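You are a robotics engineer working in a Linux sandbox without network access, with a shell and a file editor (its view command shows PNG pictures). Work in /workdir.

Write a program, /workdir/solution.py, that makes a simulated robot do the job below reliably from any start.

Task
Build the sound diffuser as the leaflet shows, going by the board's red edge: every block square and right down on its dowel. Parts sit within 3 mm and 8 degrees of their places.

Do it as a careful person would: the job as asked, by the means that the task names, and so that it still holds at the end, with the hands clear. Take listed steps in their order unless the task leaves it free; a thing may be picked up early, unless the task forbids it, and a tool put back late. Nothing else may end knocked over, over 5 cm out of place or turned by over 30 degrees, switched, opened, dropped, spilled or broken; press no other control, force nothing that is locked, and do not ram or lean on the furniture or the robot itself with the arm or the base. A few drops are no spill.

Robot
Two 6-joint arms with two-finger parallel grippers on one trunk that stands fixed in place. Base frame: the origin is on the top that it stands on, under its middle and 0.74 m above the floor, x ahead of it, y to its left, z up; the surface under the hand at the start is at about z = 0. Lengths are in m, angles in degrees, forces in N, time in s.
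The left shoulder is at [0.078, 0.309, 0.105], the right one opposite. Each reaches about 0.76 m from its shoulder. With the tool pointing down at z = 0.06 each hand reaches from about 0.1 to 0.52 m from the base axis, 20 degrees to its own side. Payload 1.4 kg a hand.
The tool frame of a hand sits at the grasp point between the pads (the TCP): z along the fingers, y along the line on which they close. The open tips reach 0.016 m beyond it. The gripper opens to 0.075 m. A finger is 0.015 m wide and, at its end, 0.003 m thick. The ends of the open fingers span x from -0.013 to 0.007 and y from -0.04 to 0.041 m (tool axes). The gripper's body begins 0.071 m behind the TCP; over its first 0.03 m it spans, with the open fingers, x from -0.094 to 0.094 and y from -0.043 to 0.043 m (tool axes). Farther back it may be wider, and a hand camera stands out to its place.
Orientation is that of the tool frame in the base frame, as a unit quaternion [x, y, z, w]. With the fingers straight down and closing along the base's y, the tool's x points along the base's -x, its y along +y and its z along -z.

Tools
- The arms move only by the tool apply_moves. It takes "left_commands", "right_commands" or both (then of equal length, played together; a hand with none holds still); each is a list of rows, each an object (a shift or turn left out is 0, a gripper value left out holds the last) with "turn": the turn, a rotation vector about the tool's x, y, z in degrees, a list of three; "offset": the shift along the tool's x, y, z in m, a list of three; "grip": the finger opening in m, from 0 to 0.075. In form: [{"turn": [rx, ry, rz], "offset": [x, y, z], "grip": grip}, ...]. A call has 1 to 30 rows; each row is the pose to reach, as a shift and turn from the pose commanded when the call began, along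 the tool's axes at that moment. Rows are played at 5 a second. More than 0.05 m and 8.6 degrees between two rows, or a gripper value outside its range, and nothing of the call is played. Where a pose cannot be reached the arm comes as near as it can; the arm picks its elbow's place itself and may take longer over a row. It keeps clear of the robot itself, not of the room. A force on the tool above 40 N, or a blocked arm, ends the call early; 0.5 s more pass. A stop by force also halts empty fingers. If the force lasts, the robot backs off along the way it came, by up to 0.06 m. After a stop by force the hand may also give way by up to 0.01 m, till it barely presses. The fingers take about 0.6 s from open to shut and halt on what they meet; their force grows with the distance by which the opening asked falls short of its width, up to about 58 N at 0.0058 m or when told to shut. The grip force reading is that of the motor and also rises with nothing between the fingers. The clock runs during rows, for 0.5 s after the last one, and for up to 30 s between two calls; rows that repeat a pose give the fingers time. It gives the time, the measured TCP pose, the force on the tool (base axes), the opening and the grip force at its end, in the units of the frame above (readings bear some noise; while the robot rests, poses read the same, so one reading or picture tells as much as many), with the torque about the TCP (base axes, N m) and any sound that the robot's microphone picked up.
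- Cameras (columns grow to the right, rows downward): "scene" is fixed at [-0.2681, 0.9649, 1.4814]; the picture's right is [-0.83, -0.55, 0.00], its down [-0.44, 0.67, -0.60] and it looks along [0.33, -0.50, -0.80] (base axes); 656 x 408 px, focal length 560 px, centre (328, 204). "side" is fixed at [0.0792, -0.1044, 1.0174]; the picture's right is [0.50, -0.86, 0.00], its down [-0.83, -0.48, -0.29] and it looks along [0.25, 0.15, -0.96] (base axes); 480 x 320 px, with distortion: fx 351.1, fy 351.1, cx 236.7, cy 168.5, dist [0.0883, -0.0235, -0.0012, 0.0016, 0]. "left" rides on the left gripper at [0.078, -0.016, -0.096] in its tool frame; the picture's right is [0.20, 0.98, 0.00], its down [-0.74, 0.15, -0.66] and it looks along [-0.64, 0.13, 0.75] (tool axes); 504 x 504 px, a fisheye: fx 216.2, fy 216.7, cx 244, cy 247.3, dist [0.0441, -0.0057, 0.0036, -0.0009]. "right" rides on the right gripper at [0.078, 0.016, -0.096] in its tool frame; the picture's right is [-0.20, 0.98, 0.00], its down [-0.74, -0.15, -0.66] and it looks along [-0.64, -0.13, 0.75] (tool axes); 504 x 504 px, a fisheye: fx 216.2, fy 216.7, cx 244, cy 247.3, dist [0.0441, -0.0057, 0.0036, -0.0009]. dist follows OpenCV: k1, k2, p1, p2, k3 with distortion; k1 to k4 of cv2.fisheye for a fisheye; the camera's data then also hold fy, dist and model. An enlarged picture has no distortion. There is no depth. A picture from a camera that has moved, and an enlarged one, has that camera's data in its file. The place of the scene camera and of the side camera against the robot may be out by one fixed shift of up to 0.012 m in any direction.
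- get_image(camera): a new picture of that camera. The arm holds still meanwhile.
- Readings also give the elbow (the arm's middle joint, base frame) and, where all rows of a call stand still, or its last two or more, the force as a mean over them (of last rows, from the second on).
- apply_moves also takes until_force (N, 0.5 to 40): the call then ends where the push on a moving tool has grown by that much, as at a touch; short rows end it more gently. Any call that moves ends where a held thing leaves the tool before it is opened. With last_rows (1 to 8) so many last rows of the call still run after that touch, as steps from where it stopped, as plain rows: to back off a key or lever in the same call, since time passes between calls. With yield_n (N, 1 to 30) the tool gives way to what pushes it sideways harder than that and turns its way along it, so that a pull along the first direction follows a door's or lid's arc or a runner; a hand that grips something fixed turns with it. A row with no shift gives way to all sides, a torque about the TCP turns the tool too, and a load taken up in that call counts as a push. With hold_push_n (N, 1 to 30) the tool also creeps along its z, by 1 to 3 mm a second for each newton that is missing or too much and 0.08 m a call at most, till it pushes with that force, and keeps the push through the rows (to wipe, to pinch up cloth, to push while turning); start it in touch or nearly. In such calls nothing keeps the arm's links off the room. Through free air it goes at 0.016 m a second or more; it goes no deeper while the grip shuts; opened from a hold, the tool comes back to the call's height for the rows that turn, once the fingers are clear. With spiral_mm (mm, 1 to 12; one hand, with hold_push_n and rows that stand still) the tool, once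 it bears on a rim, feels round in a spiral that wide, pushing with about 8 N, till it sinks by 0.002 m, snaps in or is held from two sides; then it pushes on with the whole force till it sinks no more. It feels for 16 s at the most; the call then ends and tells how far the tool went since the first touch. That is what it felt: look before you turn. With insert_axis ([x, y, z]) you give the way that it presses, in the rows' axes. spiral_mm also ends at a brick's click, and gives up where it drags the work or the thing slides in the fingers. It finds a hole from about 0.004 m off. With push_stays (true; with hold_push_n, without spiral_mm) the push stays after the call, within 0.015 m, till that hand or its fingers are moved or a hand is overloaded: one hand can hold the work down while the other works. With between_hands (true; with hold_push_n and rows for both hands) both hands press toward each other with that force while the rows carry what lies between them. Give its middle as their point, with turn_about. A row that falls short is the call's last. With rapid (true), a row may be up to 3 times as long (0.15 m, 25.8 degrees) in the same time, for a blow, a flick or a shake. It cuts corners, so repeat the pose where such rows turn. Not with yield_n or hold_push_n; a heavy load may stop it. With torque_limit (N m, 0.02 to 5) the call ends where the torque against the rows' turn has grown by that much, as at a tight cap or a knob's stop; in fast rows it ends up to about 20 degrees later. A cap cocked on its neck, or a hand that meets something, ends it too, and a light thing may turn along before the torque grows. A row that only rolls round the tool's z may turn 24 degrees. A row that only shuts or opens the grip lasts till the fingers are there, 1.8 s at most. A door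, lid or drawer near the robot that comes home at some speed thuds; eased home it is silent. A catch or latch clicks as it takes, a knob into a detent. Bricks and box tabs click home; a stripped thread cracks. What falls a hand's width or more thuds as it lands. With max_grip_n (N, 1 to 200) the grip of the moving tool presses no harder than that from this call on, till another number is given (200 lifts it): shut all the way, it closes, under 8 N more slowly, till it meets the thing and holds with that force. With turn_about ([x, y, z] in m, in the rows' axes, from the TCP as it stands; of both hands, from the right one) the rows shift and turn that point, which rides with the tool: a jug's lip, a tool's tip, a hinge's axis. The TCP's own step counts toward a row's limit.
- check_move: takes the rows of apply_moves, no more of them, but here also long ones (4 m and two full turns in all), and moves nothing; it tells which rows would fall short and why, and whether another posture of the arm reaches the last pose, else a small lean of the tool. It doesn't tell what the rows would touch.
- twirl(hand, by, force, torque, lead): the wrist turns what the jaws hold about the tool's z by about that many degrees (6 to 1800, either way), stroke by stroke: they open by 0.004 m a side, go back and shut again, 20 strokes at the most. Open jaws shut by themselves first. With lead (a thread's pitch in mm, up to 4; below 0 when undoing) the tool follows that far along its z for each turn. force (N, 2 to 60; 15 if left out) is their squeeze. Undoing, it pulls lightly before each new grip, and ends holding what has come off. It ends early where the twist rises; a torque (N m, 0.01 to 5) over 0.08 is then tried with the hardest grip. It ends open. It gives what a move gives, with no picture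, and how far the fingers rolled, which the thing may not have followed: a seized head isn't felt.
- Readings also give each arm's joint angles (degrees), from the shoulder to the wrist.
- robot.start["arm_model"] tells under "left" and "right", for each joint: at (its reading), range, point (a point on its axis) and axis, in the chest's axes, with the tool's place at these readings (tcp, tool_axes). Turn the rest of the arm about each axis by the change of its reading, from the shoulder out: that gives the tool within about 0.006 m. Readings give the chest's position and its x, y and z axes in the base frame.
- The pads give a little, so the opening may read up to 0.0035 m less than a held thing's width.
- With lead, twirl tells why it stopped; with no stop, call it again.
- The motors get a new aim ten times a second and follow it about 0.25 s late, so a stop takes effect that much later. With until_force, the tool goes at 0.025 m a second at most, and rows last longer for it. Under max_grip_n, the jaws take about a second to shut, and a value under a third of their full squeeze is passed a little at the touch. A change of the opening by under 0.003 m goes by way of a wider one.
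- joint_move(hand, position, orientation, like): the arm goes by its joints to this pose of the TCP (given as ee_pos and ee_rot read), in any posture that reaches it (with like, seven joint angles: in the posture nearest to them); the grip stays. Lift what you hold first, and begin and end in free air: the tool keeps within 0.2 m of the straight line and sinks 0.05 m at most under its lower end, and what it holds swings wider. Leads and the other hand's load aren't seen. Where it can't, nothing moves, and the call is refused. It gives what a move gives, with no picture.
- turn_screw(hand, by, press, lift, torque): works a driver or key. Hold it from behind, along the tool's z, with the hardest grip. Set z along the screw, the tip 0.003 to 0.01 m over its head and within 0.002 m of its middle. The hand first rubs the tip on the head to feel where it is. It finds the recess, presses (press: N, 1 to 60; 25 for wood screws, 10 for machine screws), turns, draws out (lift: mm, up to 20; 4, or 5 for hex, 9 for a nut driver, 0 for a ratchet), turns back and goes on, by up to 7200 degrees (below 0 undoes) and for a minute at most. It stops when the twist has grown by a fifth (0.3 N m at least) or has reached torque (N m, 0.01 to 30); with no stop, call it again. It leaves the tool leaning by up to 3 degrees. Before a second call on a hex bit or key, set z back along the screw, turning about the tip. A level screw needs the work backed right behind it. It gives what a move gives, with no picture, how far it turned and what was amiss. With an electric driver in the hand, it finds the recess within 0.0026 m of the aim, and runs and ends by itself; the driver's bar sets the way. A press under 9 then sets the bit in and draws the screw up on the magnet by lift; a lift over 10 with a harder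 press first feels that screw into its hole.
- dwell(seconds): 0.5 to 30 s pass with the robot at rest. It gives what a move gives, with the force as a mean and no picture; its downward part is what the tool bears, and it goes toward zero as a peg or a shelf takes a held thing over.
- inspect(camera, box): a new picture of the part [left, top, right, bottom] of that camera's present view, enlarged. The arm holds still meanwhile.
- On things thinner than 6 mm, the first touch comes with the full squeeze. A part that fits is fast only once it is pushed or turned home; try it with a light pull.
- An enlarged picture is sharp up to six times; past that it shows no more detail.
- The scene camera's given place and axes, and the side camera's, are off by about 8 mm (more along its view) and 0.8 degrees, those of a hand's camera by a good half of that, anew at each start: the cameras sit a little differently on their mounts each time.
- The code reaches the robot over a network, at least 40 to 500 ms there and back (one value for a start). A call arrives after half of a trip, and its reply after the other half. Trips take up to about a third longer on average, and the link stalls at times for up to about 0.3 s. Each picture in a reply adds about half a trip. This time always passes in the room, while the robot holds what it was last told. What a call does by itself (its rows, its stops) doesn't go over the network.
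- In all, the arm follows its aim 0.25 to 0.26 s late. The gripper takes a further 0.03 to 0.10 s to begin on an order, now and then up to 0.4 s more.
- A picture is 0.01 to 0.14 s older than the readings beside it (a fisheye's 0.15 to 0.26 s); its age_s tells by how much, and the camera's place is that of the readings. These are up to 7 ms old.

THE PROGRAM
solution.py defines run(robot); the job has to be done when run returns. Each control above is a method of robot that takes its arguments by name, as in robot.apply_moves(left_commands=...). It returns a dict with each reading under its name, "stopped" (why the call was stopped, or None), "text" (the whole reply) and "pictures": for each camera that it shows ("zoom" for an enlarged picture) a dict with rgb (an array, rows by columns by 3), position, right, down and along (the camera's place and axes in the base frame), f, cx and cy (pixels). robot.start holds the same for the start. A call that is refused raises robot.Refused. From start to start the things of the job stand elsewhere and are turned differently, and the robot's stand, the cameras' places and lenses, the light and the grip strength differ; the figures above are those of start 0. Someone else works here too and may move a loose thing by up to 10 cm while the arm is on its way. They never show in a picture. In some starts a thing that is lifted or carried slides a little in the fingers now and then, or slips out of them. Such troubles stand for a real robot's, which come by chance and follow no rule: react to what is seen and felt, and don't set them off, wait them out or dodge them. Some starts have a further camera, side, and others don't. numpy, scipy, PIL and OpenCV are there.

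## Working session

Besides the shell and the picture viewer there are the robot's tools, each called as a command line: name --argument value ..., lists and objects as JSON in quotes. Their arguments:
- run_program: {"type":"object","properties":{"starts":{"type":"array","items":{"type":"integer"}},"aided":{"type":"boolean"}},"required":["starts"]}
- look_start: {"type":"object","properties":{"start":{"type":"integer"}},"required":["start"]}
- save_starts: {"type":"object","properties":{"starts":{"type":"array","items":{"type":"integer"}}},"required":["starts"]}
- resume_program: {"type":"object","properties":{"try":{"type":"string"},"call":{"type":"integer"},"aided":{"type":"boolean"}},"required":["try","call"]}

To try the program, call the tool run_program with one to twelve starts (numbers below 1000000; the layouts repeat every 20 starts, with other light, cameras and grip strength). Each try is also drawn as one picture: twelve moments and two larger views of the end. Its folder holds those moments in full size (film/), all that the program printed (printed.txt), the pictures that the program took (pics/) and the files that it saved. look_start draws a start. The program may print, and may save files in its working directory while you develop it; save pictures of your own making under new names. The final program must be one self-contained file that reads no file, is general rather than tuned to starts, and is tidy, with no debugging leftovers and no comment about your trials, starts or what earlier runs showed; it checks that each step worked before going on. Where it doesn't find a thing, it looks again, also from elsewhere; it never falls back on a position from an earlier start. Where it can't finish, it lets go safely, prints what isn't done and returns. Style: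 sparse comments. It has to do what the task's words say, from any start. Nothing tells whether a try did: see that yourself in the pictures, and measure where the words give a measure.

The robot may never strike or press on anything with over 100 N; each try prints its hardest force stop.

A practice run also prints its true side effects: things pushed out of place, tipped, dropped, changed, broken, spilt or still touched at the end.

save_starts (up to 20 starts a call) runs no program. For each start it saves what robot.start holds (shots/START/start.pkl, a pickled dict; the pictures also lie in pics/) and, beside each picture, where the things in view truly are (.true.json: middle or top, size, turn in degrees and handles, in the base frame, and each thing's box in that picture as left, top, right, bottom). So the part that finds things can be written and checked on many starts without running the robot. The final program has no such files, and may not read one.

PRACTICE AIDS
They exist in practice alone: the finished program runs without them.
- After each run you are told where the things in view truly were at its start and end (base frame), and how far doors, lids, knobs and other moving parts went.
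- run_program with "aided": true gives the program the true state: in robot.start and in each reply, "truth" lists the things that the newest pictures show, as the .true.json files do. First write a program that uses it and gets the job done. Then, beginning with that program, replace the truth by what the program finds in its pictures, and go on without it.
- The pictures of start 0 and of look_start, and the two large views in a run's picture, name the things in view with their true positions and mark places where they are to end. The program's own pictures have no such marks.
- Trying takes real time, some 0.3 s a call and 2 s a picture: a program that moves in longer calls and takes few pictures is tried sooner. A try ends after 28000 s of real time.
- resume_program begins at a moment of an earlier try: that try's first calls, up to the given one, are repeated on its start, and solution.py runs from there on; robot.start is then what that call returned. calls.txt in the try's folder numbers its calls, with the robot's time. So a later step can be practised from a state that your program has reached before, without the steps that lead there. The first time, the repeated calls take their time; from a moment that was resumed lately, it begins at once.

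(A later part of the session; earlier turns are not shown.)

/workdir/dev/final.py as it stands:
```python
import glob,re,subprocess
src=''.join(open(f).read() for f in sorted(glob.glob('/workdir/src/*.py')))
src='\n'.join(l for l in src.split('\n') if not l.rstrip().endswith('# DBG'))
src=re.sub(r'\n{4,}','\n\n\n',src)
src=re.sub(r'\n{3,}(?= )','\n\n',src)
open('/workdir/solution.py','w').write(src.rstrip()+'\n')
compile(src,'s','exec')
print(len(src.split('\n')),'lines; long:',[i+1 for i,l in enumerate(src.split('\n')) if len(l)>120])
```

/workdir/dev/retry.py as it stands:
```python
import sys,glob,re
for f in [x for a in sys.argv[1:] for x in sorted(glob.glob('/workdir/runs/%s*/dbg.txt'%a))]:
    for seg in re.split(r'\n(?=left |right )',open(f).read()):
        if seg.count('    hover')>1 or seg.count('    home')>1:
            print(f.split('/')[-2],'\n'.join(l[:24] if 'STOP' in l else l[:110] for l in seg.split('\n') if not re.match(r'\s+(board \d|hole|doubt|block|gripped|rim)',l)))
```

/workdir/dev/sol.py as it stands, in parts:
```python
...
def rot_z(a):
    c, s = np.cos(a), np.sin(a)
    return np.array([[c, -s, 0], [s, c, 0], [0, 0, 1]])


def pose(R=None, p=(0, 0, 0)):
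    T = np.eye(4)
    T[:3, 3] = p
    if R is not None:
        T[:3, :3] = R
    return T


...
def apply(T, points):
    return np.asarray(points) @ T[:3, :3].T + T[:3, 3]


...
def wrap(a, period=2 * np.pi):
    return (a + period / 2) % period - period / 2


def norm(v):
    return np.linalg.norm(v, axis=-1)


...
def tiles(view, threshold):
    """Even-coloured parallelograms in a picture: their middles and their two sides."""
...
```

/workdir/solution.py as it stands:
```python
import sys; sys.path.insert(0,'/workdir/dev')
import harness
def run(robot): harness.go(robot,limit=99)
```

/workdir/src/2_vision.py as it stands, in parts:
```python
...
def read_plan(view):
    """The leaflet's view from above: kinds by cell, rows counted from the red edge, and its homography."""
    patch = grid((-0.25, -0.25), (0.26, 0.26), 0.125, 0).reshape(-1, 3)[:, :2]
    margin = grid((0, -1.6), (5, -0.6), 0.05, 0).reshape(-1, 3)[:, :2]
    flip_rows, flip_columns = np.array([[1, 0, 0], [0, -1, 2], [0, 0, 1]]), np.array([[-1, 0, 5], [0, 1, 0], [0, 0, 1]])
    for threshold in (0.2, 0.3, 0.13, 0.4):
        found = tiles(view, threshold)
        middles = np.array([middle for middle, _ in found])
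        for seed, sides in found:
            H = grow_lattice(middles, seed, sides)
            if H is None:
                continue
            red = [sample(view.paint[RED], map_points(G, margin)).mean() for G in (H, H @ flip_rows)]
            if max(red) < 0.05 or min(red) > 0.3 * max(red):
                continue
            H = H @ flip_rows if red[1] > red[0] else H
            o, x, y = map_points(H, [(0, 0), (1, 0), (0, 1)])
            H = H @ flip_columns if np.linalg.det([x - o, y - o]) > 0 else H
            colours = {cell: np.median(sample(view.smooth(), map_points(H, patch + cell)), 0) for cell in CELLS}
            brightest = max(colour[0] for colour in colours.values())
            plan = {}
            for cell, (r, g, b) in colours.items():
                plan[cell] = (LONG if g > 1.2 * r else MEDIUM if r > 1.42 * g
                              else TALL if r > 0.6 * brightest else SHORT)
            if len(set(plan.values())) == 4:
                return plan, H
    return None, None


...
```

View /workdir/runs/025_start215/film.png

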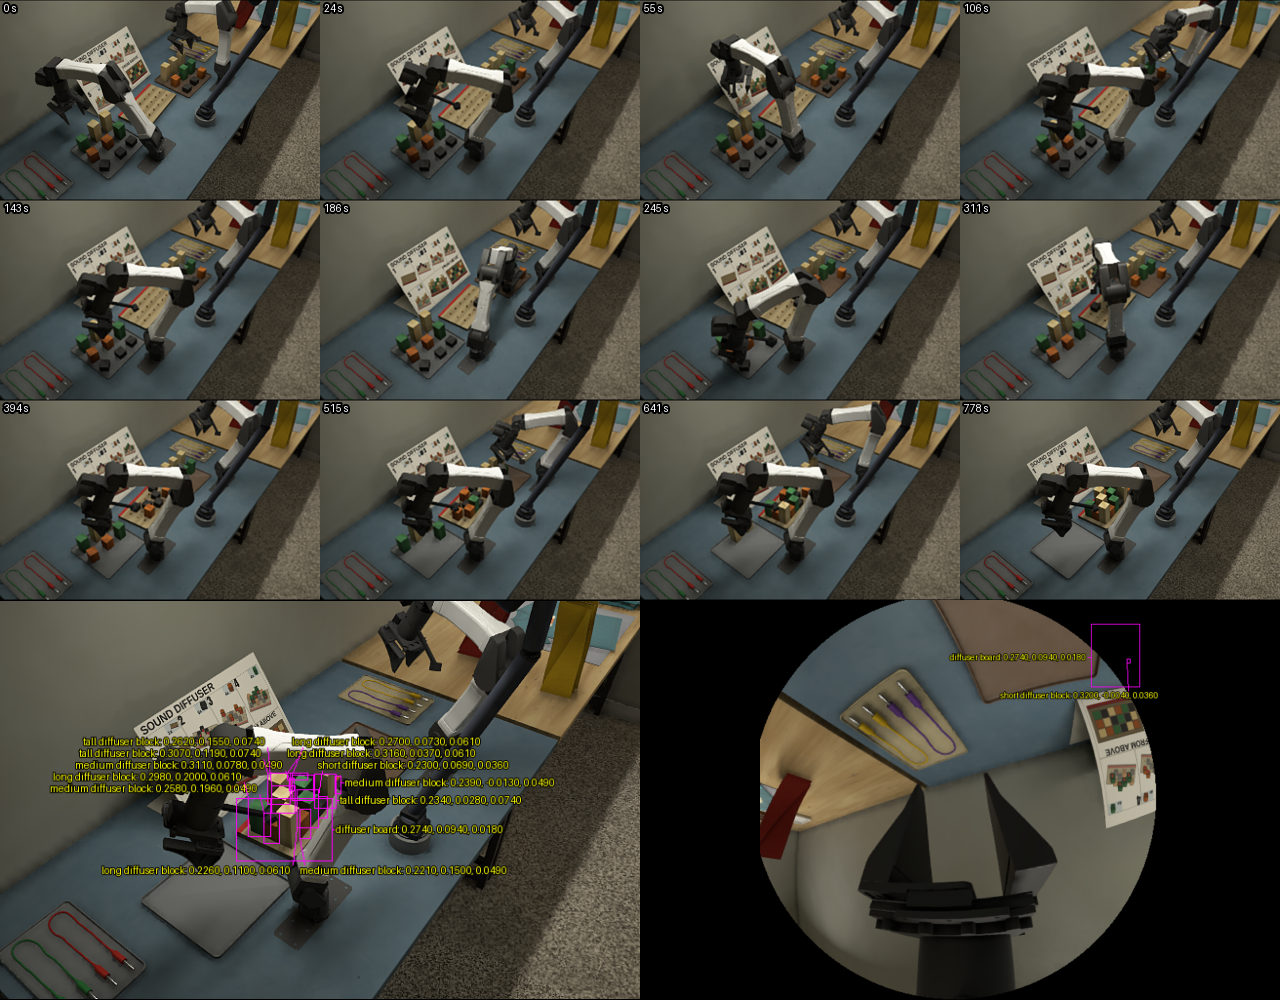

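```bash
cd /workdir && python3 dev/retry.py 025 | grep -A45 start218 | head -90
```

```text
025_start218 right long [ 0.268 -0.187  0.045] 2 38 (3, 2) 91 38 merit 0.80 friction 3.0 call 227
    load 0.87/88 [-0.2 -0.   1.4  0.2 -0.   0. ]
    hover    [ 0.3 -1.4 82. ] [ 0.3  0.6 -0.1] [2.4 3.5 1.4]
    between  [ 1.   0.3 18.9] [-0.1 -0.2  0.2] [5.  6.5 1.6]
    load 0.86/37 [-0.9  0.4  0.   0.1  0.1 -0.1]
    load again 0.86/37 0.00 [-0.9  0.4  0.   0.1  0.1 -0.1]
    dowel    [ 0.3 -0.9 18.1] [-0.1 -0.1 -0. ] [5.  6.5 1.6]
    home     [-1.   7.3  8. ] [-0.2 -2.1  0.3] [ 0.1 -2.2 13.4]
    load 0.50/90 [-1.9 -0.5 -0.2 -0.3  0.1  0. ]
    load again 0.92/77 0.38 [-3.  -0.   1.7  0.   3.9  0.2]
    hover    [ 1.1 -5.4 86.6] [0.1 3.9 0.3] [0.7 1.4 0.4]
    between  [-0.1  1.2 18.5] [ 0.  -0.1 -0.1] [1.8 4.  1.2]
    load 1.00/24 [ 0.4  0.1 -0.  -0.  -0.   0. ]
    dowel    [-0.1  0.5 18.9] [-0.1  0.  -0.1] [-1.9 -4.  -2.9]
    home     [-0.1  0.7 -0. ] [ 0.  -0.2 -0.1] [1.  0.9 7.5]
    placed 0.85/55 [-0.2 -0.2  0.1 -0.  -0.3  0.2]
025_start218 right tall [ 0.339 -0.111  0.058] 1 38 (3, 0) 91 38 merit 0.79 friction 3.2 call 321
    load 0.95/75 [ 0.4 -0.2  0.7  0.5 -0.1  0.2]
    hover    [ -0.3  -1.6 105.4] [ 0.5  0.5 -0.3] [2.1 4.  1.7]
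    between  [ 0.2 -0.5 19.1] [-0.1 -0.1 -0. ] [-1.2 -6.1 -3.2]
    load 0.89/44 [-0.1 -0.1  0.  -0.1 -0.   0. ]
    load again 1.00/41 0.05 [-3.7  1.3 17.4 -0.   1.  -0.2]
    load 0.75/59 [ 2.9 -1.1 -0.5 -0.  -0.1  0.2]
    load again 0.96/97 0.19 [  3.6  -1.3 -17.3  -0.4  -1.3  -0. ]
    hover    [ 2.9  6.3 91.5] [-0.9 -1.6 -0. ] [-0.9 -3.6 -3.4]
    between  [-0.7 -1.7 18.8] [ 0.3  0.5 -0. ] [-0.7  0.1 -1.2]
    load 0.97/59 [-0.3  0.1 -0.2  0.  -0.2 -0. ]
    dowel    [-0.2  0.5 18.1] [ 0.1 -0.1 -0.1] [1.4 4.6 0.5]
    home     [-0.6 -0.  -0.8] [-0.1 -0.1  0. ] [2.  2.3 7.2]
    placed 1.00/75 [ 0.1  0.1 -0.1  0.  -0.4  0.3]
025_start224 left tall [ 0.341 -0.072  0.057] 3 38 (0, 1) 3 38 merit 0.75 friction 2.5 call 325
    load 0.96/94 [0.8 0.1 0.2 0.1 0.2 0.1]
    hover    [ -1.2  -0.6 106.8] [0.2 0.4 0. ] [ 1.3 -1.1  0.3]
    between  [-0.3 -1.7 18.6] [-0.4 -0.1 -0.2] [2.8 1.  2.2]
    load 0.89/67 [-0.2 -0.1 -0.  -0.   0.2  0. ]
    dowel    [-0.2 -0.6 18. ] [-0.2  0.  -0.1] [ 0.1 -0.1  0.1]
    STOP left stopped in
    home     [ 2.   0.3 10.6] [ 0.1 -0.4 -0. ] [-0.2 -0.4  1.5]
    load 0.86/88 [-1.2  0.1 -0.2  0.   0.2 -0. ]
    load again 0.98/84 0.09 [-1.2  0.   0.7 -0.2  2.1  0.1]
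    hover    [ -3.7   0.2 107.9] [-0.   1.6  0.2] [-1.   0.7 -3.2]
    between  [ 1.1  0.5 21.4] [ 0.2 -0.2  0.1] [2.5 0.7 0.8]
    load 1.00/45 [-1.2 -0.4  0.  -0.3  0.1  0.1]
    dowel    [-0.2  0.2 18.2] [ 0.  -0.1  0.1] [ 1.2 -1.   1.6]
    home     [ 1.9  0.1 -1.2] [ 0.4 -0.4 -0.4] [-1.8  1.   8.7]
    placed 0.95/70 [-0.1 -0.3 -0.1  0.1 -0.3 -0.7]
```

```bash
cd /workdir && python3 dev/final.py && (python3 -m pyflakes solution.py || true); grep -n "DBG\|LIMIT\|MM_DEG\|open(\|truth\|robot\.n\b\|robot\.job" solution.py; grep -n "print(" solution.py; grep -n "#" solution.py; python3 - <<'E'
import ast,collections
src=open('/workdir/solution.py').read()
t=ast.parse(src)
names=collections.Counter()
for n in ast.walk(t):
    if isinstance(n,ast.Name) and isinstance(n.ctx,ast.Load): names[n.id]+=1
    if isinstance(n,ast.Attribute) and isinstance(n.ctx,ast.Load): names[n.attr]+=1
for n in ast.walk(t):
    if isinstance(n,(ast.FunctionDef,ast.ClassDef)) and not names[n.name] and not n.name.startswith('__'): print('unused def',n.name)
    if isinstance(n,ast.Name) and isinstance(n.ctx,ast.Store) and not names[n.id] and n.id!='_': print('unused name',n.id,n.lineno)
    if isinstance(n,ast.Attribute) and isinstance(n.ctx,ast.Store) and not names[n.attr]: print('unused attr',n.attr,n.lineno)
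# unused locals / undefined globals
import symtable,builtins
def walk(st,glob):
    for s in st.get_symbols():
        if s.is_global() and s.is_referenced() and s.get_name() not in glob and not hasattr(builtins,s.get_name()): print('undefined',s.get_name(),st.get_name())
    for c in st.get_children(): walk(c,glob)
st=symtable.symtable(src,'s','exec'); walk(st,{s.get_name() for s in st.get_symbols() if s.is_assigned() or s.is_imported()})
for f in ast.walk(t):
    if isinstance(f,ast.FunctionDef):
        ld={n.id for n in ast.walk(f) if isinstance(n,ast.Name) and isinstance(n.ctx,ast.Load)}
        stv={n.id for n in ast.walk(f) if isinstance(n,ast.Name) and isinstance(n.ctx,ast.Store)}|{a.arg for a in f.args.args}
        u=stv-ld-{'_','self'}
        if u: print('unused local',f.name,u)
E
```

```text
1939 lines; long: []
1929:                print(f"The hand is not clear yet: {failure}.")
1937:        print(f"Not done: {failure}. Dowels without their block (column, row from the red edge): {job.open_cells()}")
38:# ---------------------------------------------------------------- geometry
258:# ---------------------------------------------------------------- pictures
310:        # Hue tells little in the dark, and black paint looks grey where it glares.
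411:# ---------------------------------------------------------------- fitting models to edges
503:# ---------------------------------------------------------------- searching
706:# ---------------------------------------------------------------- the leaflet
801:# ---------------------------------------------------------------- an arm
805:# A finger's outline as its hand's camera sees it; y counts from the pad.
808:# Balls (x, y, z, radius) that cover a finger and the rest of the hand.
814:# Spread of the arm's errors: its stand, joint zeros, sag at three joints, and the hand's seat.
835:# The last three come of pictures that show too little to compute with.
916:        # The robot keeps clear of its own shoulder by its readings.
951:                # Rows count from the last command, so this makes the next ones take up part of the lag.
972:        # The joints' friction shows as a force, and turns round with the motion.
1104:# ---------------------------------------------------------------- what stands where
1180:    # The first look round
1290:    # Finding blocks
1373:    # Close looks
1446:# ---------------------------------------------------------------- choosing moves
1452:# Tilts of the hand at which a block is taken, and by how much it is then tipped over.
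1455:# Shifts at which a block is offered to its dowel, one after another.
1459:# The pads' depth under the upper face, their shift toward an end, the open fingers' play, and how good all that is.
1465:# The block sits in the tool's frame at hold; goal is its pose at the end, on cell or, with none, on the table.
1576:            # A cell waits for those that would be hard to reach later.
1701:# ---------------------------------------------------------------- doing them
1735:        # The pads square the block and centre it; only its place and turn in their plane remain.
undefined self top
unused local read_plan {'b'}
python3.13: No module named pyflakes
```

```bash
cd /workdir && sed -i 's/for cell, (r, g, b) in colours.items():/for cell, (r, g, _) in colours.items():/' src/2_vision.py && python3 dev/final.py && cp solution.py dev/solution_v2.py && cd /tmp && python3 -c "
import importlib.util
s=importlib.util.spec_from_file_location('s','/workdir/solution.py'); m=importlib.util.module_from_spec(s); s.loader.exec_module(m); print(m.run)"
```

```text
1939 lines; long: []
<function run at 0x7f9e542f3b00>
```

run_program --starts '[310,311,312,313,314,315,316,317,318,319]'

```text
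start 310: the program ran to its end; ended at 622 s after 360 calls; force stops 0; side effects: none; picture: runs/026_start310/film.png
truly, at the start (base frame, m): diffuser board middle [0.309, 0.14, 0.018], turned 87.0 degrees; short diffuser block middle [0.287, 0.517, 0.019], turned -90.0 degrees; short diffuser block middle [0.268, -0.082, 0.019], turned -90.0 degrees; short diffuser block middle [0.284, 0.445, 0.019], turned -94.0 degrees; short diffuser block middle [0.272, -0.158, 0.019], turned -91.0 degrees; short diffuser block middle [0.288, 0.372, 0.019], turned -87.0 degrees; medium diffuser block middle [0.273, -0.23, 0.032], turned -89.0 degrees; medium diffuser block middle [0.357, 0.517, 0.032], turned -90.0 degrees; medium diffuser block middle [0.345, -0.081, 0.032], turned -92.0 degrees; medium diffuser block middle [0.36, 0.444, 0.032], turned -92.0 degrees; long diffuser block middle [0.346, -0.156, 0.044], turned -93.0 degrees; long diffuser block middle [0.357, 0.371, 0.044], turned -90.0 degrees; long diffuser block middle [0.352, -0.22, 0.044], turned -68.0 degrees; long diffuser block middle [0.428, 0.507, 0.044], turned -134.0 degrees; tall diffuser block middle [0.403, -0.062, 0.057], turned -63.0 degrees; tall diffuser block middle [0.431, 0.446, 0.057], turned -88.0 degrees
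truly, at the end (base frame, m): diffuser board middle [0.309, 0.14, 0.018], turned 87.0 degrees; short diffuser block middle [0.339, 0.037, 0.036], turned 177.0 degrees; short diffuser block middle [0.348, 0.2, 0.036], turned -2.0 degrees; short diffuser block middle [0.3, 0.079, 0.036], turned -93.0 degrees; short diffuser block middle [0.261, 0.122, 0.036], turned -4.0 degrees; short diffuser block middle [0.304, 0.161, 0.036], turned -93.0 degrees; medium diffuser block middle [0.257, 0.04, 0.049], turned -3.0 degrees; medium diffuser block middle [0.266, 0.204, 0.049], turned -92.0 degrees; medium diffuser block middle [0.343, 0.119, 0.049], turned -4.0 degrees; medium diffuser block middle [0.308, 0.243, 0.049], turned -92.0 degrees; long diffuser block middle [0.264, 0.163, 0.061], turned -3.0 degrees; long diffuser block middle [0.35, 0.241, 0.061], turned -93.0 degrees; long diffuser block middle [0.341, 0.078, 0.061], turned -3.0 degrees; long diffuser block middle [0.303, 0.12, 0.061], turned -93.0 degrees; tall diffuser block middle [0.268, 0.245, 0.074], turned -2.0 degrees; tall diffuser block middle [0.306, 0.202, 0.074], turned -92.0 degrees

start 311: the program ran to its end; ended at 661 s after 392 calls; force stops 0; side effects: none; picture: runs/026_start311/film.png
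truly, at the start (base frame, m): diffuser board middle [0.27, 0.199, 0.018], turned -102.0 degrees; short diffuser block middle [0.269, 0.639, 0.015], turned -19.0 degrees; short diffuser block middle [0.238, -0.004, 0.019], turned -94.0 degrees; short diffuser block middle [0.234, 0.495, 0.019], turned -94.0 degrees; short diffuser block middle [0.237, -0.097, 0.019], turned -92.0 degrees; short diffuser block middle [0.238, 0.422, 0.019], turned -87.0 degrees; medium diffuser block middle [0.236, -0.169, 0.032], turned -90.0 degrees; medium diffuser block middle [0.307, 0.567, 0.032], turned -90.0 degrees; medium diffuser block middle [0.311, -0.021, 0.032], turned -93.0 degrees; medium diffuser block middle [0.31, 0.494, 0.032], turned -92.0 degrees; long diffuser block middle [0.31, -0.097, 0.044], turned -94.0 degrees; long diffuser block middle [0.307, 0.421, 0.044], turned -90.0 degrees; long diffuser block middle [0.308, -0.168, 0.044], turned -91.0 degrees; long diffuser block middle [0.381, 0.567, 0.044], turned -93.0 degrees; tall diffuser block middle [0.382, -0.023, 0.057], turned -88.0 degrees; tall diffuser block middle [0.381, 0.496, 0.057], turned -88.0 degrees
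truly, at the end (base frame, m): diffuser board middle [0.27, 0.199, 0.018], turned -102.0 degrees; short diffuser block middle [0.258, 0.306, 0.036], turned -102.0 degrees; short diffuser block middle [0.289, 0.257, 0.036], turned -12.0 degrees; short diffuser block middle [0.272, 0.177, 0.036], turned 167.0 degrees; short diffuser block middle [0.223, 0.146, 0.036], turned -12.0 degrees; short diffuser block middle [0.32, 0.209, 0.036], turned -102.0 degrees; medium diffuser block middle [0.254, 0.098, 0.049], turned -12.0 degrees; medium diffuser block middle [0.303, 0.129, 0.049], turned -102.0 degrees; medium diffuser block middle [0.24, 0.227, 0.049], turned -103.0 degrees; medium diffuser block middle [0.338, 0.289, 0.049], turned -102.0 degrees; long diffuser block middle [0.281, 0.218, 0.061], turned -102.0 degrees; long diffuser block middle [0.214, 0.107, 0.061], turned -102.0 degrees; long diffuser block middle [0.312, 0.169, 0.061], turned -12.0 degrees; long diffuser block middle [0.249, 0.267, 0.061], turned -102.0 degrees; tall diffuser block middle [0.329, 0.249, 0.074], turned -12.0 degrees; tall diffuser block middle [0.263, 0.138, 0.074], turned -102.0 degrees

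start 312: the program ran to its end; ended at 640 s after 367 calls; force stops 0; side effects: none; picture: runs/026_start312/film.png
truly, at the start (base frame, m): diffuser board middle [0.308, 0.101, 0.018], turned -3.0 degrees; short diffuser block middle [0.287, 0.517, 0.019], turned -90.0 degrees; short diffuser block middle [0.287, -0.11, 0.019], turned -93.0 degrees; short diffuser block middle [0.284, 0.445, 0.019], turned -94.0 degrees; short diffuser block middle [0.287, -0.186, 0.019], turned -94.0 degrees; short diffuser block middle [0.288, 0.372, 0.019], turned -87.0 degrees; medium diffuser block middle [0.284, -0.258, 0.032], turned -92.0 degrees; medium diffuser block middle [0.361, 0.534, 0.032], turned -8.0 degrees; medium diffuser block middle [0.351, -0.119, 0.032], turned 177.0 degrees; medium diffuser block middle [0.36, 0.444, 0.032], turned -92.0 degrees; long diffuser block middle [0.361, -0.187, 0.044], turned -96.0 degrees; long diffuser block middle [0.357, 0.371, 0.044], turned -90.0 degrees; long diffuser block middle [0.356, -0.258, 0.044], turned -93.0 degrees; long diffuser block middle [0.431, 0.517, 0.044], turned -93.0 degrees; tall diffuser block middle [0.434, -0.116, 0.057], turned -89.0 degrees; tall diffuser block middle [0.431, 0.446, 0.057], turned -88.0 degrees
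truly, at the end (base frame, m): diffuser board middle [0.308, 0.101, 0.018], turned -3.0 degrees; short diffuser block middle [0.368, 0.062, 0.036], turned 177.0 degrees; short diffuser block middle [0.247, 0.11, 0.036], turned -3.0 degrees; short diffuser block middle [0.329, 0.106, 0.036], turned -93.0 degrees; short diffuser block middle [0.204, 0.071, 0.036], turned -3.0 degrees; short diffuser block middle [0.29, 0.149, 0.036], turned -93.0 degrees; medium diffuser block middle [0.208, 0.154, 0.049], turned -3.0 degrees; medium diffuser block middle [0.286, 0.067, 0.049], turned -2.0 degrees; medium diffuser block middle [0.372, 0.144, 0.049], turned -93.0 degrees; medium diffuser block middle [0.411, 0.101, 0.049], turned -93.0 degrees; long diffuser block middle [0.408, 0.061, 0.061], turned -3.0 degrees; long diffuser block middle [0.331, 0.147, 0.061], turned -93.0 degrees; long diffuser block middle [0.288, 0.108, 0.061], turned -3.0 degrees; long diffuser block middle [0.245, 0.069, 0.061], turned -92.0 degrees; tall diffuser block middle [0.249, 0.151, 0.074], turned -3.0 degrees; tall diffuser block middle [0.37, 0.104, 0.074], turned -93.0 degrees

start 313: the program ran to its end; ended at 655 s after 383 calls; force stops 0; side effects: none; picture: runs/026_start313/film.png
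truly, at the start (base frame, m): diffuser board middle [0.243, 0.178, 0.018], turned -98.0 degrees; short diffuser block middle [0.237, 0.567, 0.019], turned -90.0 degrees; short diffuser block middle [0.242, -0.05, 0.019], turned -93.0 degrees; short diffuser block middle [0.234, 0.495, 0.019], turned -94.0 degrees; short diffuser block middle [0.242, -0.125, 0.019], turned -94.0 degrees; short diffuser block middle [0.238, 0.422, 0.019], turned -87.0 degrees; medium diffuser block middle [0.239, -0.198, 0.032], turned -92.0 degrees; medium diffuser block middle [0.307, 0.567, 0.032], turned -90.0 degrees; medium diffuser block middle [0.318, -0.052, 0.032], turned -95.0 degrees; medium diffuser block middle [0.31, 0.494, 0.032], turned -92.0 degrees; long diffuser block middle [0.316, -0.127, 0.044], turned -96.0 degrees; long diffuser block middle [0.323, 0.425, 0.044], turned -86.0 degrees; long diffuser block middle [0.32, -0.189, 0.044], turned 120.0 degrees; long diffuser block middle [0.381, 0.567, 0.044], turned -93.0 degrees; tall diffuser block middle [0.389, -0.056, 0.057], turned -89.0 degrees; tall diffuser block middle [0.381, 0.496, 0.057], turned -88.0 degrees
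truly, at the end (base frame, m): diffuser board middle [0.243, 0.178, 0.018], turned -98.0 degrees; short diffuser block middle [0.222, 0.284, 0.036], turned -98.0 degrees; short diffuser block middle [0.257, 0.238, 0.036], turned -8.0 degrees; short diffuser block middle [0.246, 0.156, 0.036], turned 172.0 degrees; short diffuser block middle [0.199, 0.122, 0.036], turned -98.0 degrees; short diffuser block middle [0.292, 0.191, 0.036], turned -98.0 degrees; medium diffuser block middle [0.234, 0.075, 0.049], turned -8.0 degrees; medium diffuser block middle [0.281, 0.11, 0.049], turned 172.0 degrees; medium diffuser block middle [0.304, 0.273, 0.049], turned -98.0 degrees; medium diffuser block middle [0.211, 0.203, 0.049], turned -98.0 degrees; long diffuser block middle [0.286, 0.151, 0.061], turned -8.0 degrees; long diffuser block middle [0.252, 0.197, 0.061], turned -98.0 degrees; long diffuser block middle [0.217, 0.243, 0.061], turned 172.0 degrees; long diffuser block middle [0.194, 0.081, 0.061], turned -98.0 degrees; tall diffuser block middle [0.298, 0.232, 0.074], turned -8.0 degrees; tall diffuser block middle [0.24, 0.116, 0.074], turned -98.0 degrees

start 314: the program ran to its end; ended at 749 s after 428 calls; force stops 0; side effects: none; picture: runs/026_start314/film.png
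truly, at the start (base frame, m): diffuser board middle [0.305, 0.19, 0.018], turned 180.0 degrees; short diffuser block middle [0.287, 0.517, 0.019], turned -90.0 degrees; short diffuser block middle [0.285, -0.067, 0.019], turned -93.0 degrees; short diffuser block middle [0.284, 0.445, 0.019], turned -94.0 degrees; short diffuser block middle [0.284, -0.143, 0.019], turned -95.0 degrees; short diffuser block middle [0.288, 0.372, 0.019], turned -87.0 degrees; medium diffuser block middle [0.28, -0.215, 0.032], turned -93.0 degrees; medium diffuser block middle [0.357, 0.517, 0.032], turned -90.0 degrees; medium diffuser block middle [0.361, -0.07, 0.032], turned -96.0 degrees; medium diffuser block middle [0.36, 0.444, 0.032], turned -92.0 degrees; long diffuser block middle [0.358, -0.145, 0.044], turned -96.0 degrees; long diffuser block middle [0.357, 0.371, 0.044], turned -90.0 degrees; long diffuser block middle [0.352, -0.216, 0.044], turned -94.0 degrees; long diffuser block middle [0.431, 0.517, 0.044], turned -93.0 degrees; tall diffuser block middle [0.432, -0.075, 0.057], turned -90.0 degrees; tall diffuser block middle [0.431, 0.446, 0.057], turned -88.0 degrees
truly, at the end (base frame, m): diffuser board middle [0.305, 0.189, 0.018], turned 180.0 degrees; short diffuser block middle [0.285, 0.184, 0.036], turned 179.0 degrees; short diffuser block middle [0.408, 0.224, 0.036], turned -1.0 degrees; short diffuser block middle [0.244, 0.225, 0.036], turned 179.0 degrees; short diffuser block middle [0.325, 0.142, 0.036], turned 0.0 degrees; short diffuser block middle [0.367, 0.183, 0.036], turned -91.0 degrees; medium diffuser block middle [0.244, 0.143, 0.049], turned 0.0 degrees; medium diffuser block middle [0.407, 0.142, 0.049], turned 179.0 degrees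; medium diffuser block middle [0.326, 0.225, 0.049], turned -90.0 degrees; medium diffuser block middle [0.203, 0.184, 0.049], turned -90.0 degrees; long diffuser block middle [0.285, 0.142, 0.061], turned 0.0 degrees; long diffuser block middle [0.367, 0.224, 0.061], turned -91.0 degrees; long diffuser block middle [0.203, 0.225, 0.061], turned 0.0 degrees; long diffuser block middle [0.326, 0.184, 0.061], turned -90.0 degrees; tall diffuser block middle [0.244, 0.184, 0.074], turned 0.0 degrees; tall diffuser block middle [0.285, 0.225, 0.074], turned -90.0 degrees

start 315: the program ran to its end; ended at 762 s after 421 calls; force stops 0; side effects: none; picture: runs/026_start315/film.png
truly, at the start (base frame, m): diffuser board middle [0.274, 0.094, 0.018], turned 96.0 degrees; short diffuser block middle [0.193, 0.48, 0.019], turned 36.0 degrees; short diffuser block middle [0.185, -0.127, 0.019], turned -92.0 degrees; short diffuser block middle [0.184, 0.395, 0.019], turned -94.0 degrees; short diffuser block middle [0.186, -0.203, 0.019], turned -93.0 degrees; short diffuser block middle [0.188, 0.322, 0.019], turned -87.0 degrees; medium diffuser block middle [0.184, -0.275, 0.032], turned -91.0 degrees; medium diffuser block middle [0.262, 0.478, 0.032], turned 76.0 degrees; medium diffuser block middle [0.262, -0.128, 0.032], turned -94.0 degrees; medium diffuser block middle [0.26, 0.394, 0.032], turned -92.0 degrees; long diffuser block middle [0.26, -0.204, 0.044], turned -95.0 degrees; long diffuser block middle [0.257, 0.321, 0.044], turned -90.0 degrees; long diffuser block middle [0.257, -0.275, 0.044], turned -92.0 degrees; long diffuser block middle [0.331, 0.467, 0.044], turned -93.0 degrees; tall diffuser block middle [0.333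, -0.131, 0.057], turned -88.0 degrees; tall diffuser block middle [0.331, 0.396, 0.057], turned -88.0 degrees
truly, at the end (base frame, m): diffuser board middle [0.274, 0.094, 0.018], turned 96.0 degrees; short diffuser block middle [0.302, 0.159, 0.036], turned 6.0 degrees; short diffuser block middle [0.275, 0.032, 0.036], turned -84.0 degrees; short diffuser block middle [0.32, -0.004, 0.036], turned 97.0 degrees; short diffuser block middle [0.23, 0.069, 0.036], turned 6.0 degrees; short diffuser block middle [0.266, 0.114, 0.036], turned 97.0 degrees; medium diffuser block middle [0.239, -0.013, 0.049], turned -83.0 degrees; medium diffuser block middle [0.312, 0.078, 0.049], turned -84.0 degrees; medium diffuser block middle [0.221, 0.151, 0.049], turned 6.0 degrees; medium diffuser block middle [0.257, 0.196, 0.049], turned -84.0 degrees; long diffuser block middle [0.316, 0.037, 0.061], turned 6.0 degrees; long diffuser block middle [0.298, 0.2, 0.061], turned -83.0 degrees; long diffuser block middle [0.226, 0.11, 0.061], turned -84.0 degrees; long diffuser block middle [0.271, 0.073, 0.061], turned -174.0 degrees; tall diffuser block middle [0.217, 0.191, 0.074], turned -84.0 degrees; tall diffuser block middle [0.262, 0.155, 0.074], turned -84.0 degrees

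start 316: the program ran to its end; ended at 625 s after 377 calls; force stops 0; side effects: none; picture: runs/026_start316/film.png
truly, at the start (base frame, m): diffuser board middle [0.285, 0.146, 0.018], turned 163.0 degrees; short diffuser block middle [0.287, 0.517, 0.019], turned -90.0 degrees; short diffuser block middle [0.29, -0.079, 0.019], turned -93.0 degrees; short diffuser block middle [0.284, 0.445, 0.019], turned -94.0 degrees; short diffuser block middle [0.29, -0.155, 0.019], turned -94.0 degrees; short diffuser block middle [0.288, 0.372, 0.019], turned -87.0 degrees; medium diffuser block middle [0.286, -0.227, 0.032], turned -92.0 degrees; medium diffuser block middle [0.357, 0.517, 0.032], turned -90.0 degrees; medium diffuser block middle [0.367, -0.082, 0.032], turned -96.0 degrees; medium diffuser block middle [0.351, 0.451, 0.032], turned -25.0 degrees; long diffuser block middle [0.364, -0.157, 0.044], turned -96.0 degrees; long diffuser block middle [0.357, 0.371, 0.044], turned -90.0 degrees; long diffuser block middle [0.359, -0.228, 0.044], turned -93.0 degrees; long diffuser block middle [0.431, 0.517, 0.044], turned -93.0 degrees; tall diffuser block middle [0.438, -0.086, 0.057], turned -90.0 degrees; tall diffuser block middle [0.431, 0.446, 0.057], turned -88.0 degrees
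truly, at the end (base frame, m): diffuser board middle [0.285, 0.146, 0.018], turned 163.0 degrees; short diffuser block middle [0.29, 0.095, 0.036], turned -107.0 degrees; short diffuser block middle [0.392, 0.149, 0.036], turned -17.0 degrees; short diffuser block middle [0.341, 0.122, 0.036], turned -107.0 degrees; short diffuser block middle [0.263, 0.146, 0.036], turned -17.0 degrees; short diffuser block middle [0.236, 0.197, 0.036], turned -107.0 degrees; medium diffuser block middle [0.185, 0.17, 0.049], turned -17.0 degrees; medium diffuser block middle [0.368, 0.071, 0.049], turned -107.0 degrees; medium diffuser block middle [0.212, 0.119, 0.049], turned -17.0 degrees; medium diffuser block middle [0.314, 0.173, 0.049], turned -17.0 degrees; long diffuser block middle [0.197, 0.21, 0.061], turned -17.0 degrees; long diffuser block middle [0.354, 0.161, 0.061], turned -107.0 degrees; long diffuser block middle [0.302, 0.134, 0.061], turned -17.0 degrees; long diffuser block middle [0.251, 0.107, 0.061], turned -107.0 degrees; tall diffuser block middle [0.224, 0.159, 0.074], turned -17.0 degrees; tall diffuser block middle [0.381, 0.11, 0.074], turned -106.0 degrees

start 317: the program ran to its end; ended at 647 s after 385 calls; force stops 0; side effects: none; picture: runs/026_start317/film.png
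truly, at the start (base frame, m): diffuser board middle [0.32, 0.15, 0.018], turned -98.0 degrees; short diffuser block middle [0.287, 0.517, 0.019], turned -90.0 degrees; short diffuser block middle [0.294, -0.064, 0.019], turned -93.0 degrees; short diffuser block middle [0.284, 0.445, 0.019], turned -94.0 degrees; short diffuser block middle [0.294, -0.14, 0.019], turned -94.0 degrees; short diffuser block middle [0.288, 0.372, 0.019], turned -87.0 degrees; medium diffuser block middle [0.29, -0.212, 0.032], turned -92.0 degrees; medium diffuser block middle [0.357, 0.517, 0.032], turned -90.0 degrees; medium diffuser block middle [0.375, -0.052, 0.032], turned 112.0 degrees; medium diffuser block middle [0.36, 0.444, 0.032], turned -92.0 degrees; long diffuser block middle [0.378, -0.14, 0.044], turned 60.0 degrees; long diffuser block middle [0.354, 0.356, 0.044], turned 129.0 degrees; long diffuser block middle [0.363, -0.213, 0.044], turned -93.0 degrees; long diffuser block middle [0.425, 0.529, 0.044], turned 147.0 degrees; tall diffuser block middle [0.441, -0.071, 0.057], turned -89.0 degrees; tall diffuser block middle [0.431, 0.446, 0.057], turned -88.0 degrees
truly, at the end (base frame, m): diffuser board middle [0.32, 0.15, 0.018], turned -98.0 degrees; short diffuser block middle [0.277, 0.094, 0.036], turned 171.0 degrees; short diffuser block middle [0.335, 0.21, 0.036], turned -8.0 degrees; short diffuser block middle [0.323, 0.129, 0.036], turned -99.0 degrees; short diffuser block middle [0.301, 0.256, 0.036], turned -9.0 degrees; short diffuser block middle [0.37, 0.164, 0.036], turned -98.0 degrees; medium diffuser block middle [0.311, 0.048, 0.049], turned -8.0 degrees; medium diffuser block middle [0.358, 0.083, 0.049], turned -98.0 degrees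; medium diffuser block middle [0.289, 0.176, 0.049], turned 171.0 degrees; medium diffuser block middle [0.382, 0.245, 0.049], turned -99.0 degrees; long diffuser block middle [0.329, 0.169, 0.061], turned 82.0 degrees; long diffuser block middle [0.271, 0.054, 0.061], turned 82.0 degrees; long diffuser block middle [0.364, 0.123, 0.061], turned -8.0 degrees; long diffuser block middle [0.295, 0.216, 0.061], turned 82.0 degrees; tall diffuser block middle [0.317, 0.088, 0.074], turned -8.0 degrees; tall diffuser block middle [0.376, 0.204, 0.074], turned -98.0 degrees

start 318: the program ran to its end; ended at 738 s after 399 calls; force stops 0; side effects: none; picture: runs/026_start318/film.png
truly, at the start (base frame, m): diffuser board middle [0.21, 0.196, 0.018], turned -90.0 degrees; short diffuser block middle [0.187, 0.567, 0.019], turned -90.0 degrees; short diffuser block middle [0.181, -0.046, 0.019], turned -89.0 degrees; short diffuser block middle [0.184, 0.495, 0.019], turned -94.0 degrees; short diffuser block middle [0.186, -0.122, 0.019], turned -90.0 degrees; short diffuser block middle [0.188, 0.422, 0.019], turned -87.0 degrees; medium diffuser block middle [0.188, -0.194, 0.032], turned -88.0 degrees; medium diffuser block middle [0.257, 0.567, 0.032], turned -90.0 degrees; medium diffuser block middle [0.257, -0.043, 0.032], turned -91.0 degrees; medium diffuser block middle [0.26, 0.494, 0.032], turned -92.0 degrees; long diffuser block middle [0.243, -0.112, 0.044], turned -101.0 degrees; long diffuser block middle [0.257, 0.421, 0.044], turned -90.0 degrees; long diffuser block middle [0.26, -0.19, 0.044], turned -89.0 degrees; long diffuser block middle [0.331, 0.567, 0.044], turned -93.0 degrees; tall diffuser block middle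 [0.328, -0.042, 0.057], turned -85.0 degrees; tall diffuser block middle [0.331, 0.496, 0.057], turned -88.0 degrees
truly, at the end (base frame, m): diffuser board middle [0.21, 0.196, 0.018], turned -90.0 degrees; short diffuser block middle [0.215, 0.258, 0.036], turned 91.0 degrees; short diffuser block middle [0.257, 0.217, 0.036], turned 0.0 degrees; short diffuser block middle [0.174, 0.298, 0.036], turned 91.0 degrees; short diffuser block middle [0.175, 0.134, 0.036], turned 0.0 degrees; short diffuser block middle [0.216, 0.176, 0.036], turned -89.0 degrees; medium diffuser block middle [0.217, 0.094, 0.049], turned 0.0 degrees; medium diffuser block middle [0.256, 0.299, 0.049], turned 180.0 degrees; medium diffuser block middle [0.175, 0.216, 0.049], turned -90.0 degrees; medium diffuser block middle [0.258, 0.135, 0.049], turned -89.0 degrees; long diffuser block middle [0.176, 0.094, 0.061], turned 0.0 degrees; long diffuser block middle [0.175, 0.258, 0.061], turned -90.0 degrees; long diffuser block middle [0.257, 0.176, 0.061], turned 0.0 degrees; long diffuser block middle [0.216, 0.216, 0.061], turned -89.0 degrees; tall diffuser block middle [0.215, 0.299, 0.074], turned 0.0 degrees; tall diffuser block middle [0.175, 0.175, 0.074], turned -90.0 degrees

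start 319: the program ran to its end; ended at 613 s after 349 calls; force stops 0; side effects: none; picture: runs/026_start319/film.png
truly, at the start (base frame, m): diffuser board middle [0.324, 0.147, 0.018], turned -94.0 degrees; short diffuser block middle [0.287, 0.517, 0.019], turned -90.0 degrees; short diffuser block middle [0.295, -0.086, 0.019], turned -90.0 degrees; short diffuser block middle [0.284, 0.445, 0.019], turned -94.0 degrees; short diffuser block middle [0.298, -0.161, 0.019], turned -92.0 degrees; short diffuser block middle [0.288, 0.372, 0.019], turned -87.0 degrees; medium diffuser block middle [0.298, -0.234, 0.032], turned -89.0 degrees; medium diffuser block middle [0.357, 0.517, 0.032], turned -90.0 degrees; medium diffuser block middle [0.372, -0.085, 0.032], turned -93.0 degrees; medium diffuser block middle [0.36, 0.444, 0.032], turned -92.0 degrees; long diffuser block middle [0.366, -0.153, 0.044], turned 11.0 degrees; long diffuser block middle [0.357, 0.371, 0.044], turned -90.0 degrees; long diffuser block middle [0.37, -0.231, 0.044], turned -91.0 degrees; long diffuser block middle [0.431, 0.517, 0.044], turned -93.0 degrees; tall diffuser block middle [0.443, -0.086, 0.057], turned -87.0 degrees; tall diffuser block middle [0.431, 0.446, 0.057], turned -88.0 degrees
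truly, at the end (base frame, m): diffuser board middle [0.324, 0.147, 0.018], turned -94.0 degrees; short diffuser block middle [0.329, 0.126, 0.036], turned -94.0 degrees; short diffuser block middle [0.297, 0.252, 0.036], turned -4.0 degrees; short diffuser block middle [0.372, 0.165, 0.036], turned -94.0 degrees; short diffuser block middle [0.285, 0.088, 0.036], turned -4.0 degrees; short diffuser block middle [0.335, 0.208, 0.036], turned -94.0 degrees; medium diffuser block middle [0.323, 0.045, 0.049], turned -4.0 degrees; medium diffuser block middle [0.367, 0.083, 0.049], turned -94.0 degrees; medium diffuser block middle [0.291, 0.17, 0.049], turned -4.0 degrees; medium diffuser block middle [0.378, 0.247, 0.049], turned -94.0 degrees; long diffuser block middle [0.332, 0.168, 0.061], turned 86.0 degrees; long diffuser block middle [0.294, 0.211, 0.061], turned -94.0 degrees; long diffuser block middle [0.283, 0.048, 0.061], turned -94.0 degrees; long diffuser block middle [0.37, 0.124, 0.061], turned -94.0 degrees; tall diffuser block middle [0.326, 0.086, 0.074], turned -4.0 degrees; tall diffuser block middle [0.376, 0.206, 0.074], turned -94.0 degrees
```

```bash
cd /workdir && cat dev/chk.py; ls runs/026_start310 runs/026_start310/film; ls runs/026_start310/pics | tail -4; for d in runs/026_*; do echo $d $(wc -c < $d/printed.txt); done; python3 dev/chk.py 026; tail -5 runs/026_start310/calls.txt | cut -c1-300
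```

```text
from st import *
PLAN={(c,r):'KOGW'.index(['KGOWKG','WKGKWO','OWKGOW'][r][c]) for c,r in CELLS}
for d in [x.split('/')[-1] for a in sys.argv[1:] for x in sorted(glob.glob('/workdir/runs/%s*'%a))]:
    L=LOG(d);res={};B=None;snd=[];fm=0
    for n,(k,a,r) in enumerate(L):
        t=r.get('text','')
        if 'sound' in t.lower() or 'thud' in t: snd.append((n,[l for l in t.split('\n') if 'sound' in l.lower() or 'thud' in l][0][:60]))
        for h in('left','right'):
            if h+'_force' in r: fm=max(fm,norm(np.array(r[h+'_force'])))
        tr=r.get('truth') or []
        for t in tr:
            if 'board' in t['name']: B=pose(rot_z(t['yaw']*DEG),np.array(t['centre'])*[1,1,0])
        for t in tr:
            if 'block' in t['name']:
                kind=NAMES.index(t['name'].split()[0]);p=apply(inv(B),t['centre'])-[0,0,HEIGHTS[kind]/2]
                c=min(CELLS,key=lambda c:norm(CELLS[c]-p))
                if norm(CELLS[c]-p)<.018: res[c]=(kind==PLAN[c],norm(CELLS[c]-p)*1e3,abs(wrap(t['yaw']*DEG-yaw_of(B),np.pi/2))/DEG)
    v=np.array(list(res.values()));print(d,len(v),'kinds ok',v[:,0].all(),'max mm/deg',v[:,1:].max(0),'force',round(fm),snd[:5])
runs/026_start310:
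calls.txt
film
film.png
pics
printed.txt
solution.py

runs/026_start310/film:
00_0s.png
01_24s.png
02_48s.png
03_94s.png
04_122s.png
05_154s.png
06_193s.png
07_248s.png
08_309s.png
09_406s.png
10_502s.png
11_622s.png
402_left.json
402_left.png
404_left.json
404_left.png
runs/026_start310 0
runs/026_start311 0
runs/026_start312 0
runs/026_start313 0
runs/026_start314 0
runs/026_start315 0
runs/026_start316 0
runs/026_start317 0
runs/026_start318 0
runs/026_start319 0
356 614.3 s apply_moves
357 614.5 s get_image
358 617.3 s apply_moves
359 617.5 s get_image
360 621.6 s apply_movesTraceback (most recent call last):
  File "/workdir/dev/chk.py", line 4, in <module>
    L=LOG(d);res={};B=None;snd=[];fm=0
  File "/workdir/dev/st.py", line 8, in LOG
    if d not in _L: _L.clear();_L[d]=loadlog(glob.glob('/workdir/runs/'+d+'*')[0])
                                     ~~~~~~~^^^^^^^^^^^^^^^^^^^^^^^^^^^^^^^^^^^^^^
  File "/workdir/dev/rec.py", line 11, in loadlog
    o=[];f=open(d+'/log.pkl','rb')
           ~~~~^^^^^^^^^^^^^^^^^^^
FileNotFoundError: [Errno 2] No such file or directory: '/workdir/runs/026_start310/log.pkl'
```

```bash
cd /workdir && cat > dev/endchk.py <<'E'
import sys,numpy as np
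sys.path.insert(0,'/workdir/dev')
from solution_v2 import *
PLAN={(c,r):['KGOWKG','WKGKWO','OWKGOW'][r][c] for c,r in CELLS}
Z={36:'K',49:'O',61:'G',74:'W'}
for line in sys.stdin:
    if not line.strip(): continue
    name,b,*rest=line.strip().split(';')
    x,y,a=map(float,b.split()); B=pose(rot_z(a*DEG),(x/1e3,y/1e3,0)); out=[];seen=set()
    for r in rest:
        x,y,z,t=map(float,r.split()); p=apply(inv(B),[x/1e3,y/1e3,BOARD_TOP])
        c=min(CELLS,key=lambda c:norm(CELLS[c]-p)); seen.add(c)
        out.append((Z.get(int(z))==PLAN[c],norm(CELLS[c]-p)*1e3,abs(wrap(t-a,90))))
    o=np.array(out);print(name,len(seen),'kind+height ok',bool(o[:,0].all()),'max mm %.1f deg %.0f'%tuple(o[:,1:].max(0)),'unlisted',[(c,PLAN[c]) for c in CELLS if c not in seen])
E
python3 dev/endchk.py <<'E'
310;309 140 87;339 37 36 177;348 200 36 -2;300 79 36 -93;261 122 36 -4;304 161 36 -93;257 40 49 -3;266 204 49 -92;343 119 49 -4;308 243 49 -92;264 163 61 -3;350 241 61 -93;341 78 61 -3;303 120 61 -93;268 245 74 -2;306 202 74 -92
311;270 199 -102;258 306 36 -102;289 257 36 -12;272 177 36 167;223 146 36 -12;320 209 36 -102;254 98 49 -12;303 129 49 -102;240 227 49 -103;338 289 49 -102;281 218 61 -102;214 107 61 -102;312 169 61 -12;249 267 61 -102;329 249 74 -12;263 138 74 -102
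312;308 101 -3;368 62 36 177;247 110 36 -3;329 106 36 -93;204 71 36 -3;290 149 36 -93;208 154 49 -3;286 67 49 -2;372 144 49 -93;411 101 49 -93;408 61 61 -3;331 147 61 -93;288 108 61 -3;245 69 61 -92;249 151 74 -3;370 104 74 -93
313;243 178 -98;222 284 36 -98;257 238 36 -8;246 156 36 172;199 122 36 -98;292 191 36 -98;234 75 49 -8;281 110 49 172;304 273 49 -98;211 203 49 -98;286 151 61 -8;252 197 61 -98;217 243 61 172;194 81 61 -98;298 232 74 -8;240 116 74 -98
314;305 189 180;285 184 36 179;408 224 36 -1;244 225 36 179;325 142 36 0;367 183 36 -91;244 143 49 0;407 142 49 179;326 225 49 -90;203 184 49 -90;285 142 61 0;367 224 61 -91;203 225 61 0;326 184 61 -90;244 184 74 0;285 225 74 -90
315;274 94 96;302 159 36 6;275 32 36 -84;320 -4 36 97;230 69 36 6;266 114 36 97;239 -13 49 -83;312 78 49 -84;221 151 49 6;257 196 49 -84;316 37 61 6;298 200 61 -83;226 110 61 -84;271 73 61 -174;217 191 74 -84;262 155 74 -84
316;285 146 163;290 95 36 -107;392 149 36 -17;341 122 36 -107;263 146 36 -17;236 197 36 -107;185 170 49 -17;368 71 49 -107;212 119 49 -17;314 173 49 -17;197 210 61 -17;354 161 61 -107;302 134 61 -17;251 107 61 -107;224 159 74 -17;381 110 74 -106
317;320 150 -98;277 94 36 171;335 210 36 -8;323 129 36 -99;301 256 36 -9;370 164 36 -98;311 48 49 -8;358 83 49 -98;289 176 49 171;382 245 49 -99;329 169 61 82;271 54 61 82;364 123 61 -8;295 216 61 82;317 88 74 -8;376 204 74 -98
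318;210 196 -90;215 258 36 91;257 217 36 0;174 298 36 91;175 134 36 0;216 176 36 -89;217 94 49 0;256 299 49 180;175 216 49 -90;258 135 49 -89;176 94 61 0;175 258 61 -90;257 176 61 0;216 216 61 -89;215 299 74 0;175 175 74 -90
319;324 147 -94;329 126 36 -94;297 252 36 -4;372 165 36 -94;285 88 36 -4;335 208 36 -94;323 45 49 -4;367 83 49 -94;291 170 49 -4;378 247 49 -94;332 168 61 86;294 211 61 -94;283 48 61 -94;370 124 61 -94;326 86 74 -4;376 206 74 -94
E
cat > dev/lastpics.py <<'E'
import sys,glob,cv2,numpy as np
ds=sorted(glob.glob('/workdir/runs/%s_*'%sys.argv[1]));tiles=[]
for d in ds:
    ps=sorted(glob.glob(d+'/pics/*.png'),key=lambda p:int(p.split('/')[-1].split('_')[0]))
    im=cv2.imread(ps[-1])[10:290,90:410]; im=np.clip(im*(215/np.percentile(im,98)),0,255).astype(np.uint8)
    im=cv2.resize(im,None,fx=1.25,fy=1.25,interpolation=cv2.INTER_CUBIC)
    cv2.putText(im,d.split('start')[-1],(5,22),0,0.7,(0,255,255),2);tiles.append(im)
while len(tiles)%4: tiles.append(0*tiles[0])
cv2.imwrite('/workdir/dev/last_%s.png'%sys.argv[1],np.vstack([np.hstack(tiles[i:i+4]) for i in range(0,len(tiles),4)]))
E
python3 dev/lastpics.py 026
```

```text
310 15 kind+height ok True max mm 1.3 deg 1 unlisted [((0, 1), 'W'), ((1, 2), 'W'), ((3, 0), 'W')]
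311 15 kind+height ok True max mm 1.2 deg 1 unlisted [((0, 1), 'W'), ((3, 0), 'W'), ((5, 2), 'W')]
312 15 kind+height ok True max mm 1.1 deg 1 unlisted [((0, 1), 'W'), ((3, 0), 'W'), ((5, 2), 'W')]
313 15 kind+height ok True max mm 1.1 deg 0 unlisted [((0, 1), 'W'), ((3, 0), 'W'), ((5, 2), 'W')]
314 15 kind+height ok True max mm 1.3 deg 1 unlisted [((0, 1), 'W'), ((1, 2), 'W'), ((5, 2), 'W')]
315 15 kind+height ok True max mm 1.5 deg 1 unlisted [((0, 1), 'W'), ((1, 2), 'W'), ((3, 0), 'W')]
316 15 kind+height ok True max mm 1.2 deg 1 unlisted [((1, 2), 'W'), ((3, 0), 'W'), ((5, 2), 'W')]
317 15 kind+height ok True max mm 1.2 deg 1 unlisted [((0, 1), 'W'), ((3, 0), 'W'), ((5, 2), 'W')]
318 15 kind+height ok True max mm 1.3 deg 1 unlisted [((1, 2), 'W'), ((4, 1), 'W'), ((5, 2), 'W')]
319 15 kind+height ok True max mm 1.2 deg 0 unlisted [((0, 1), 'W'), ((3, 0), 'W'), ((5, 2), 'W')]
```

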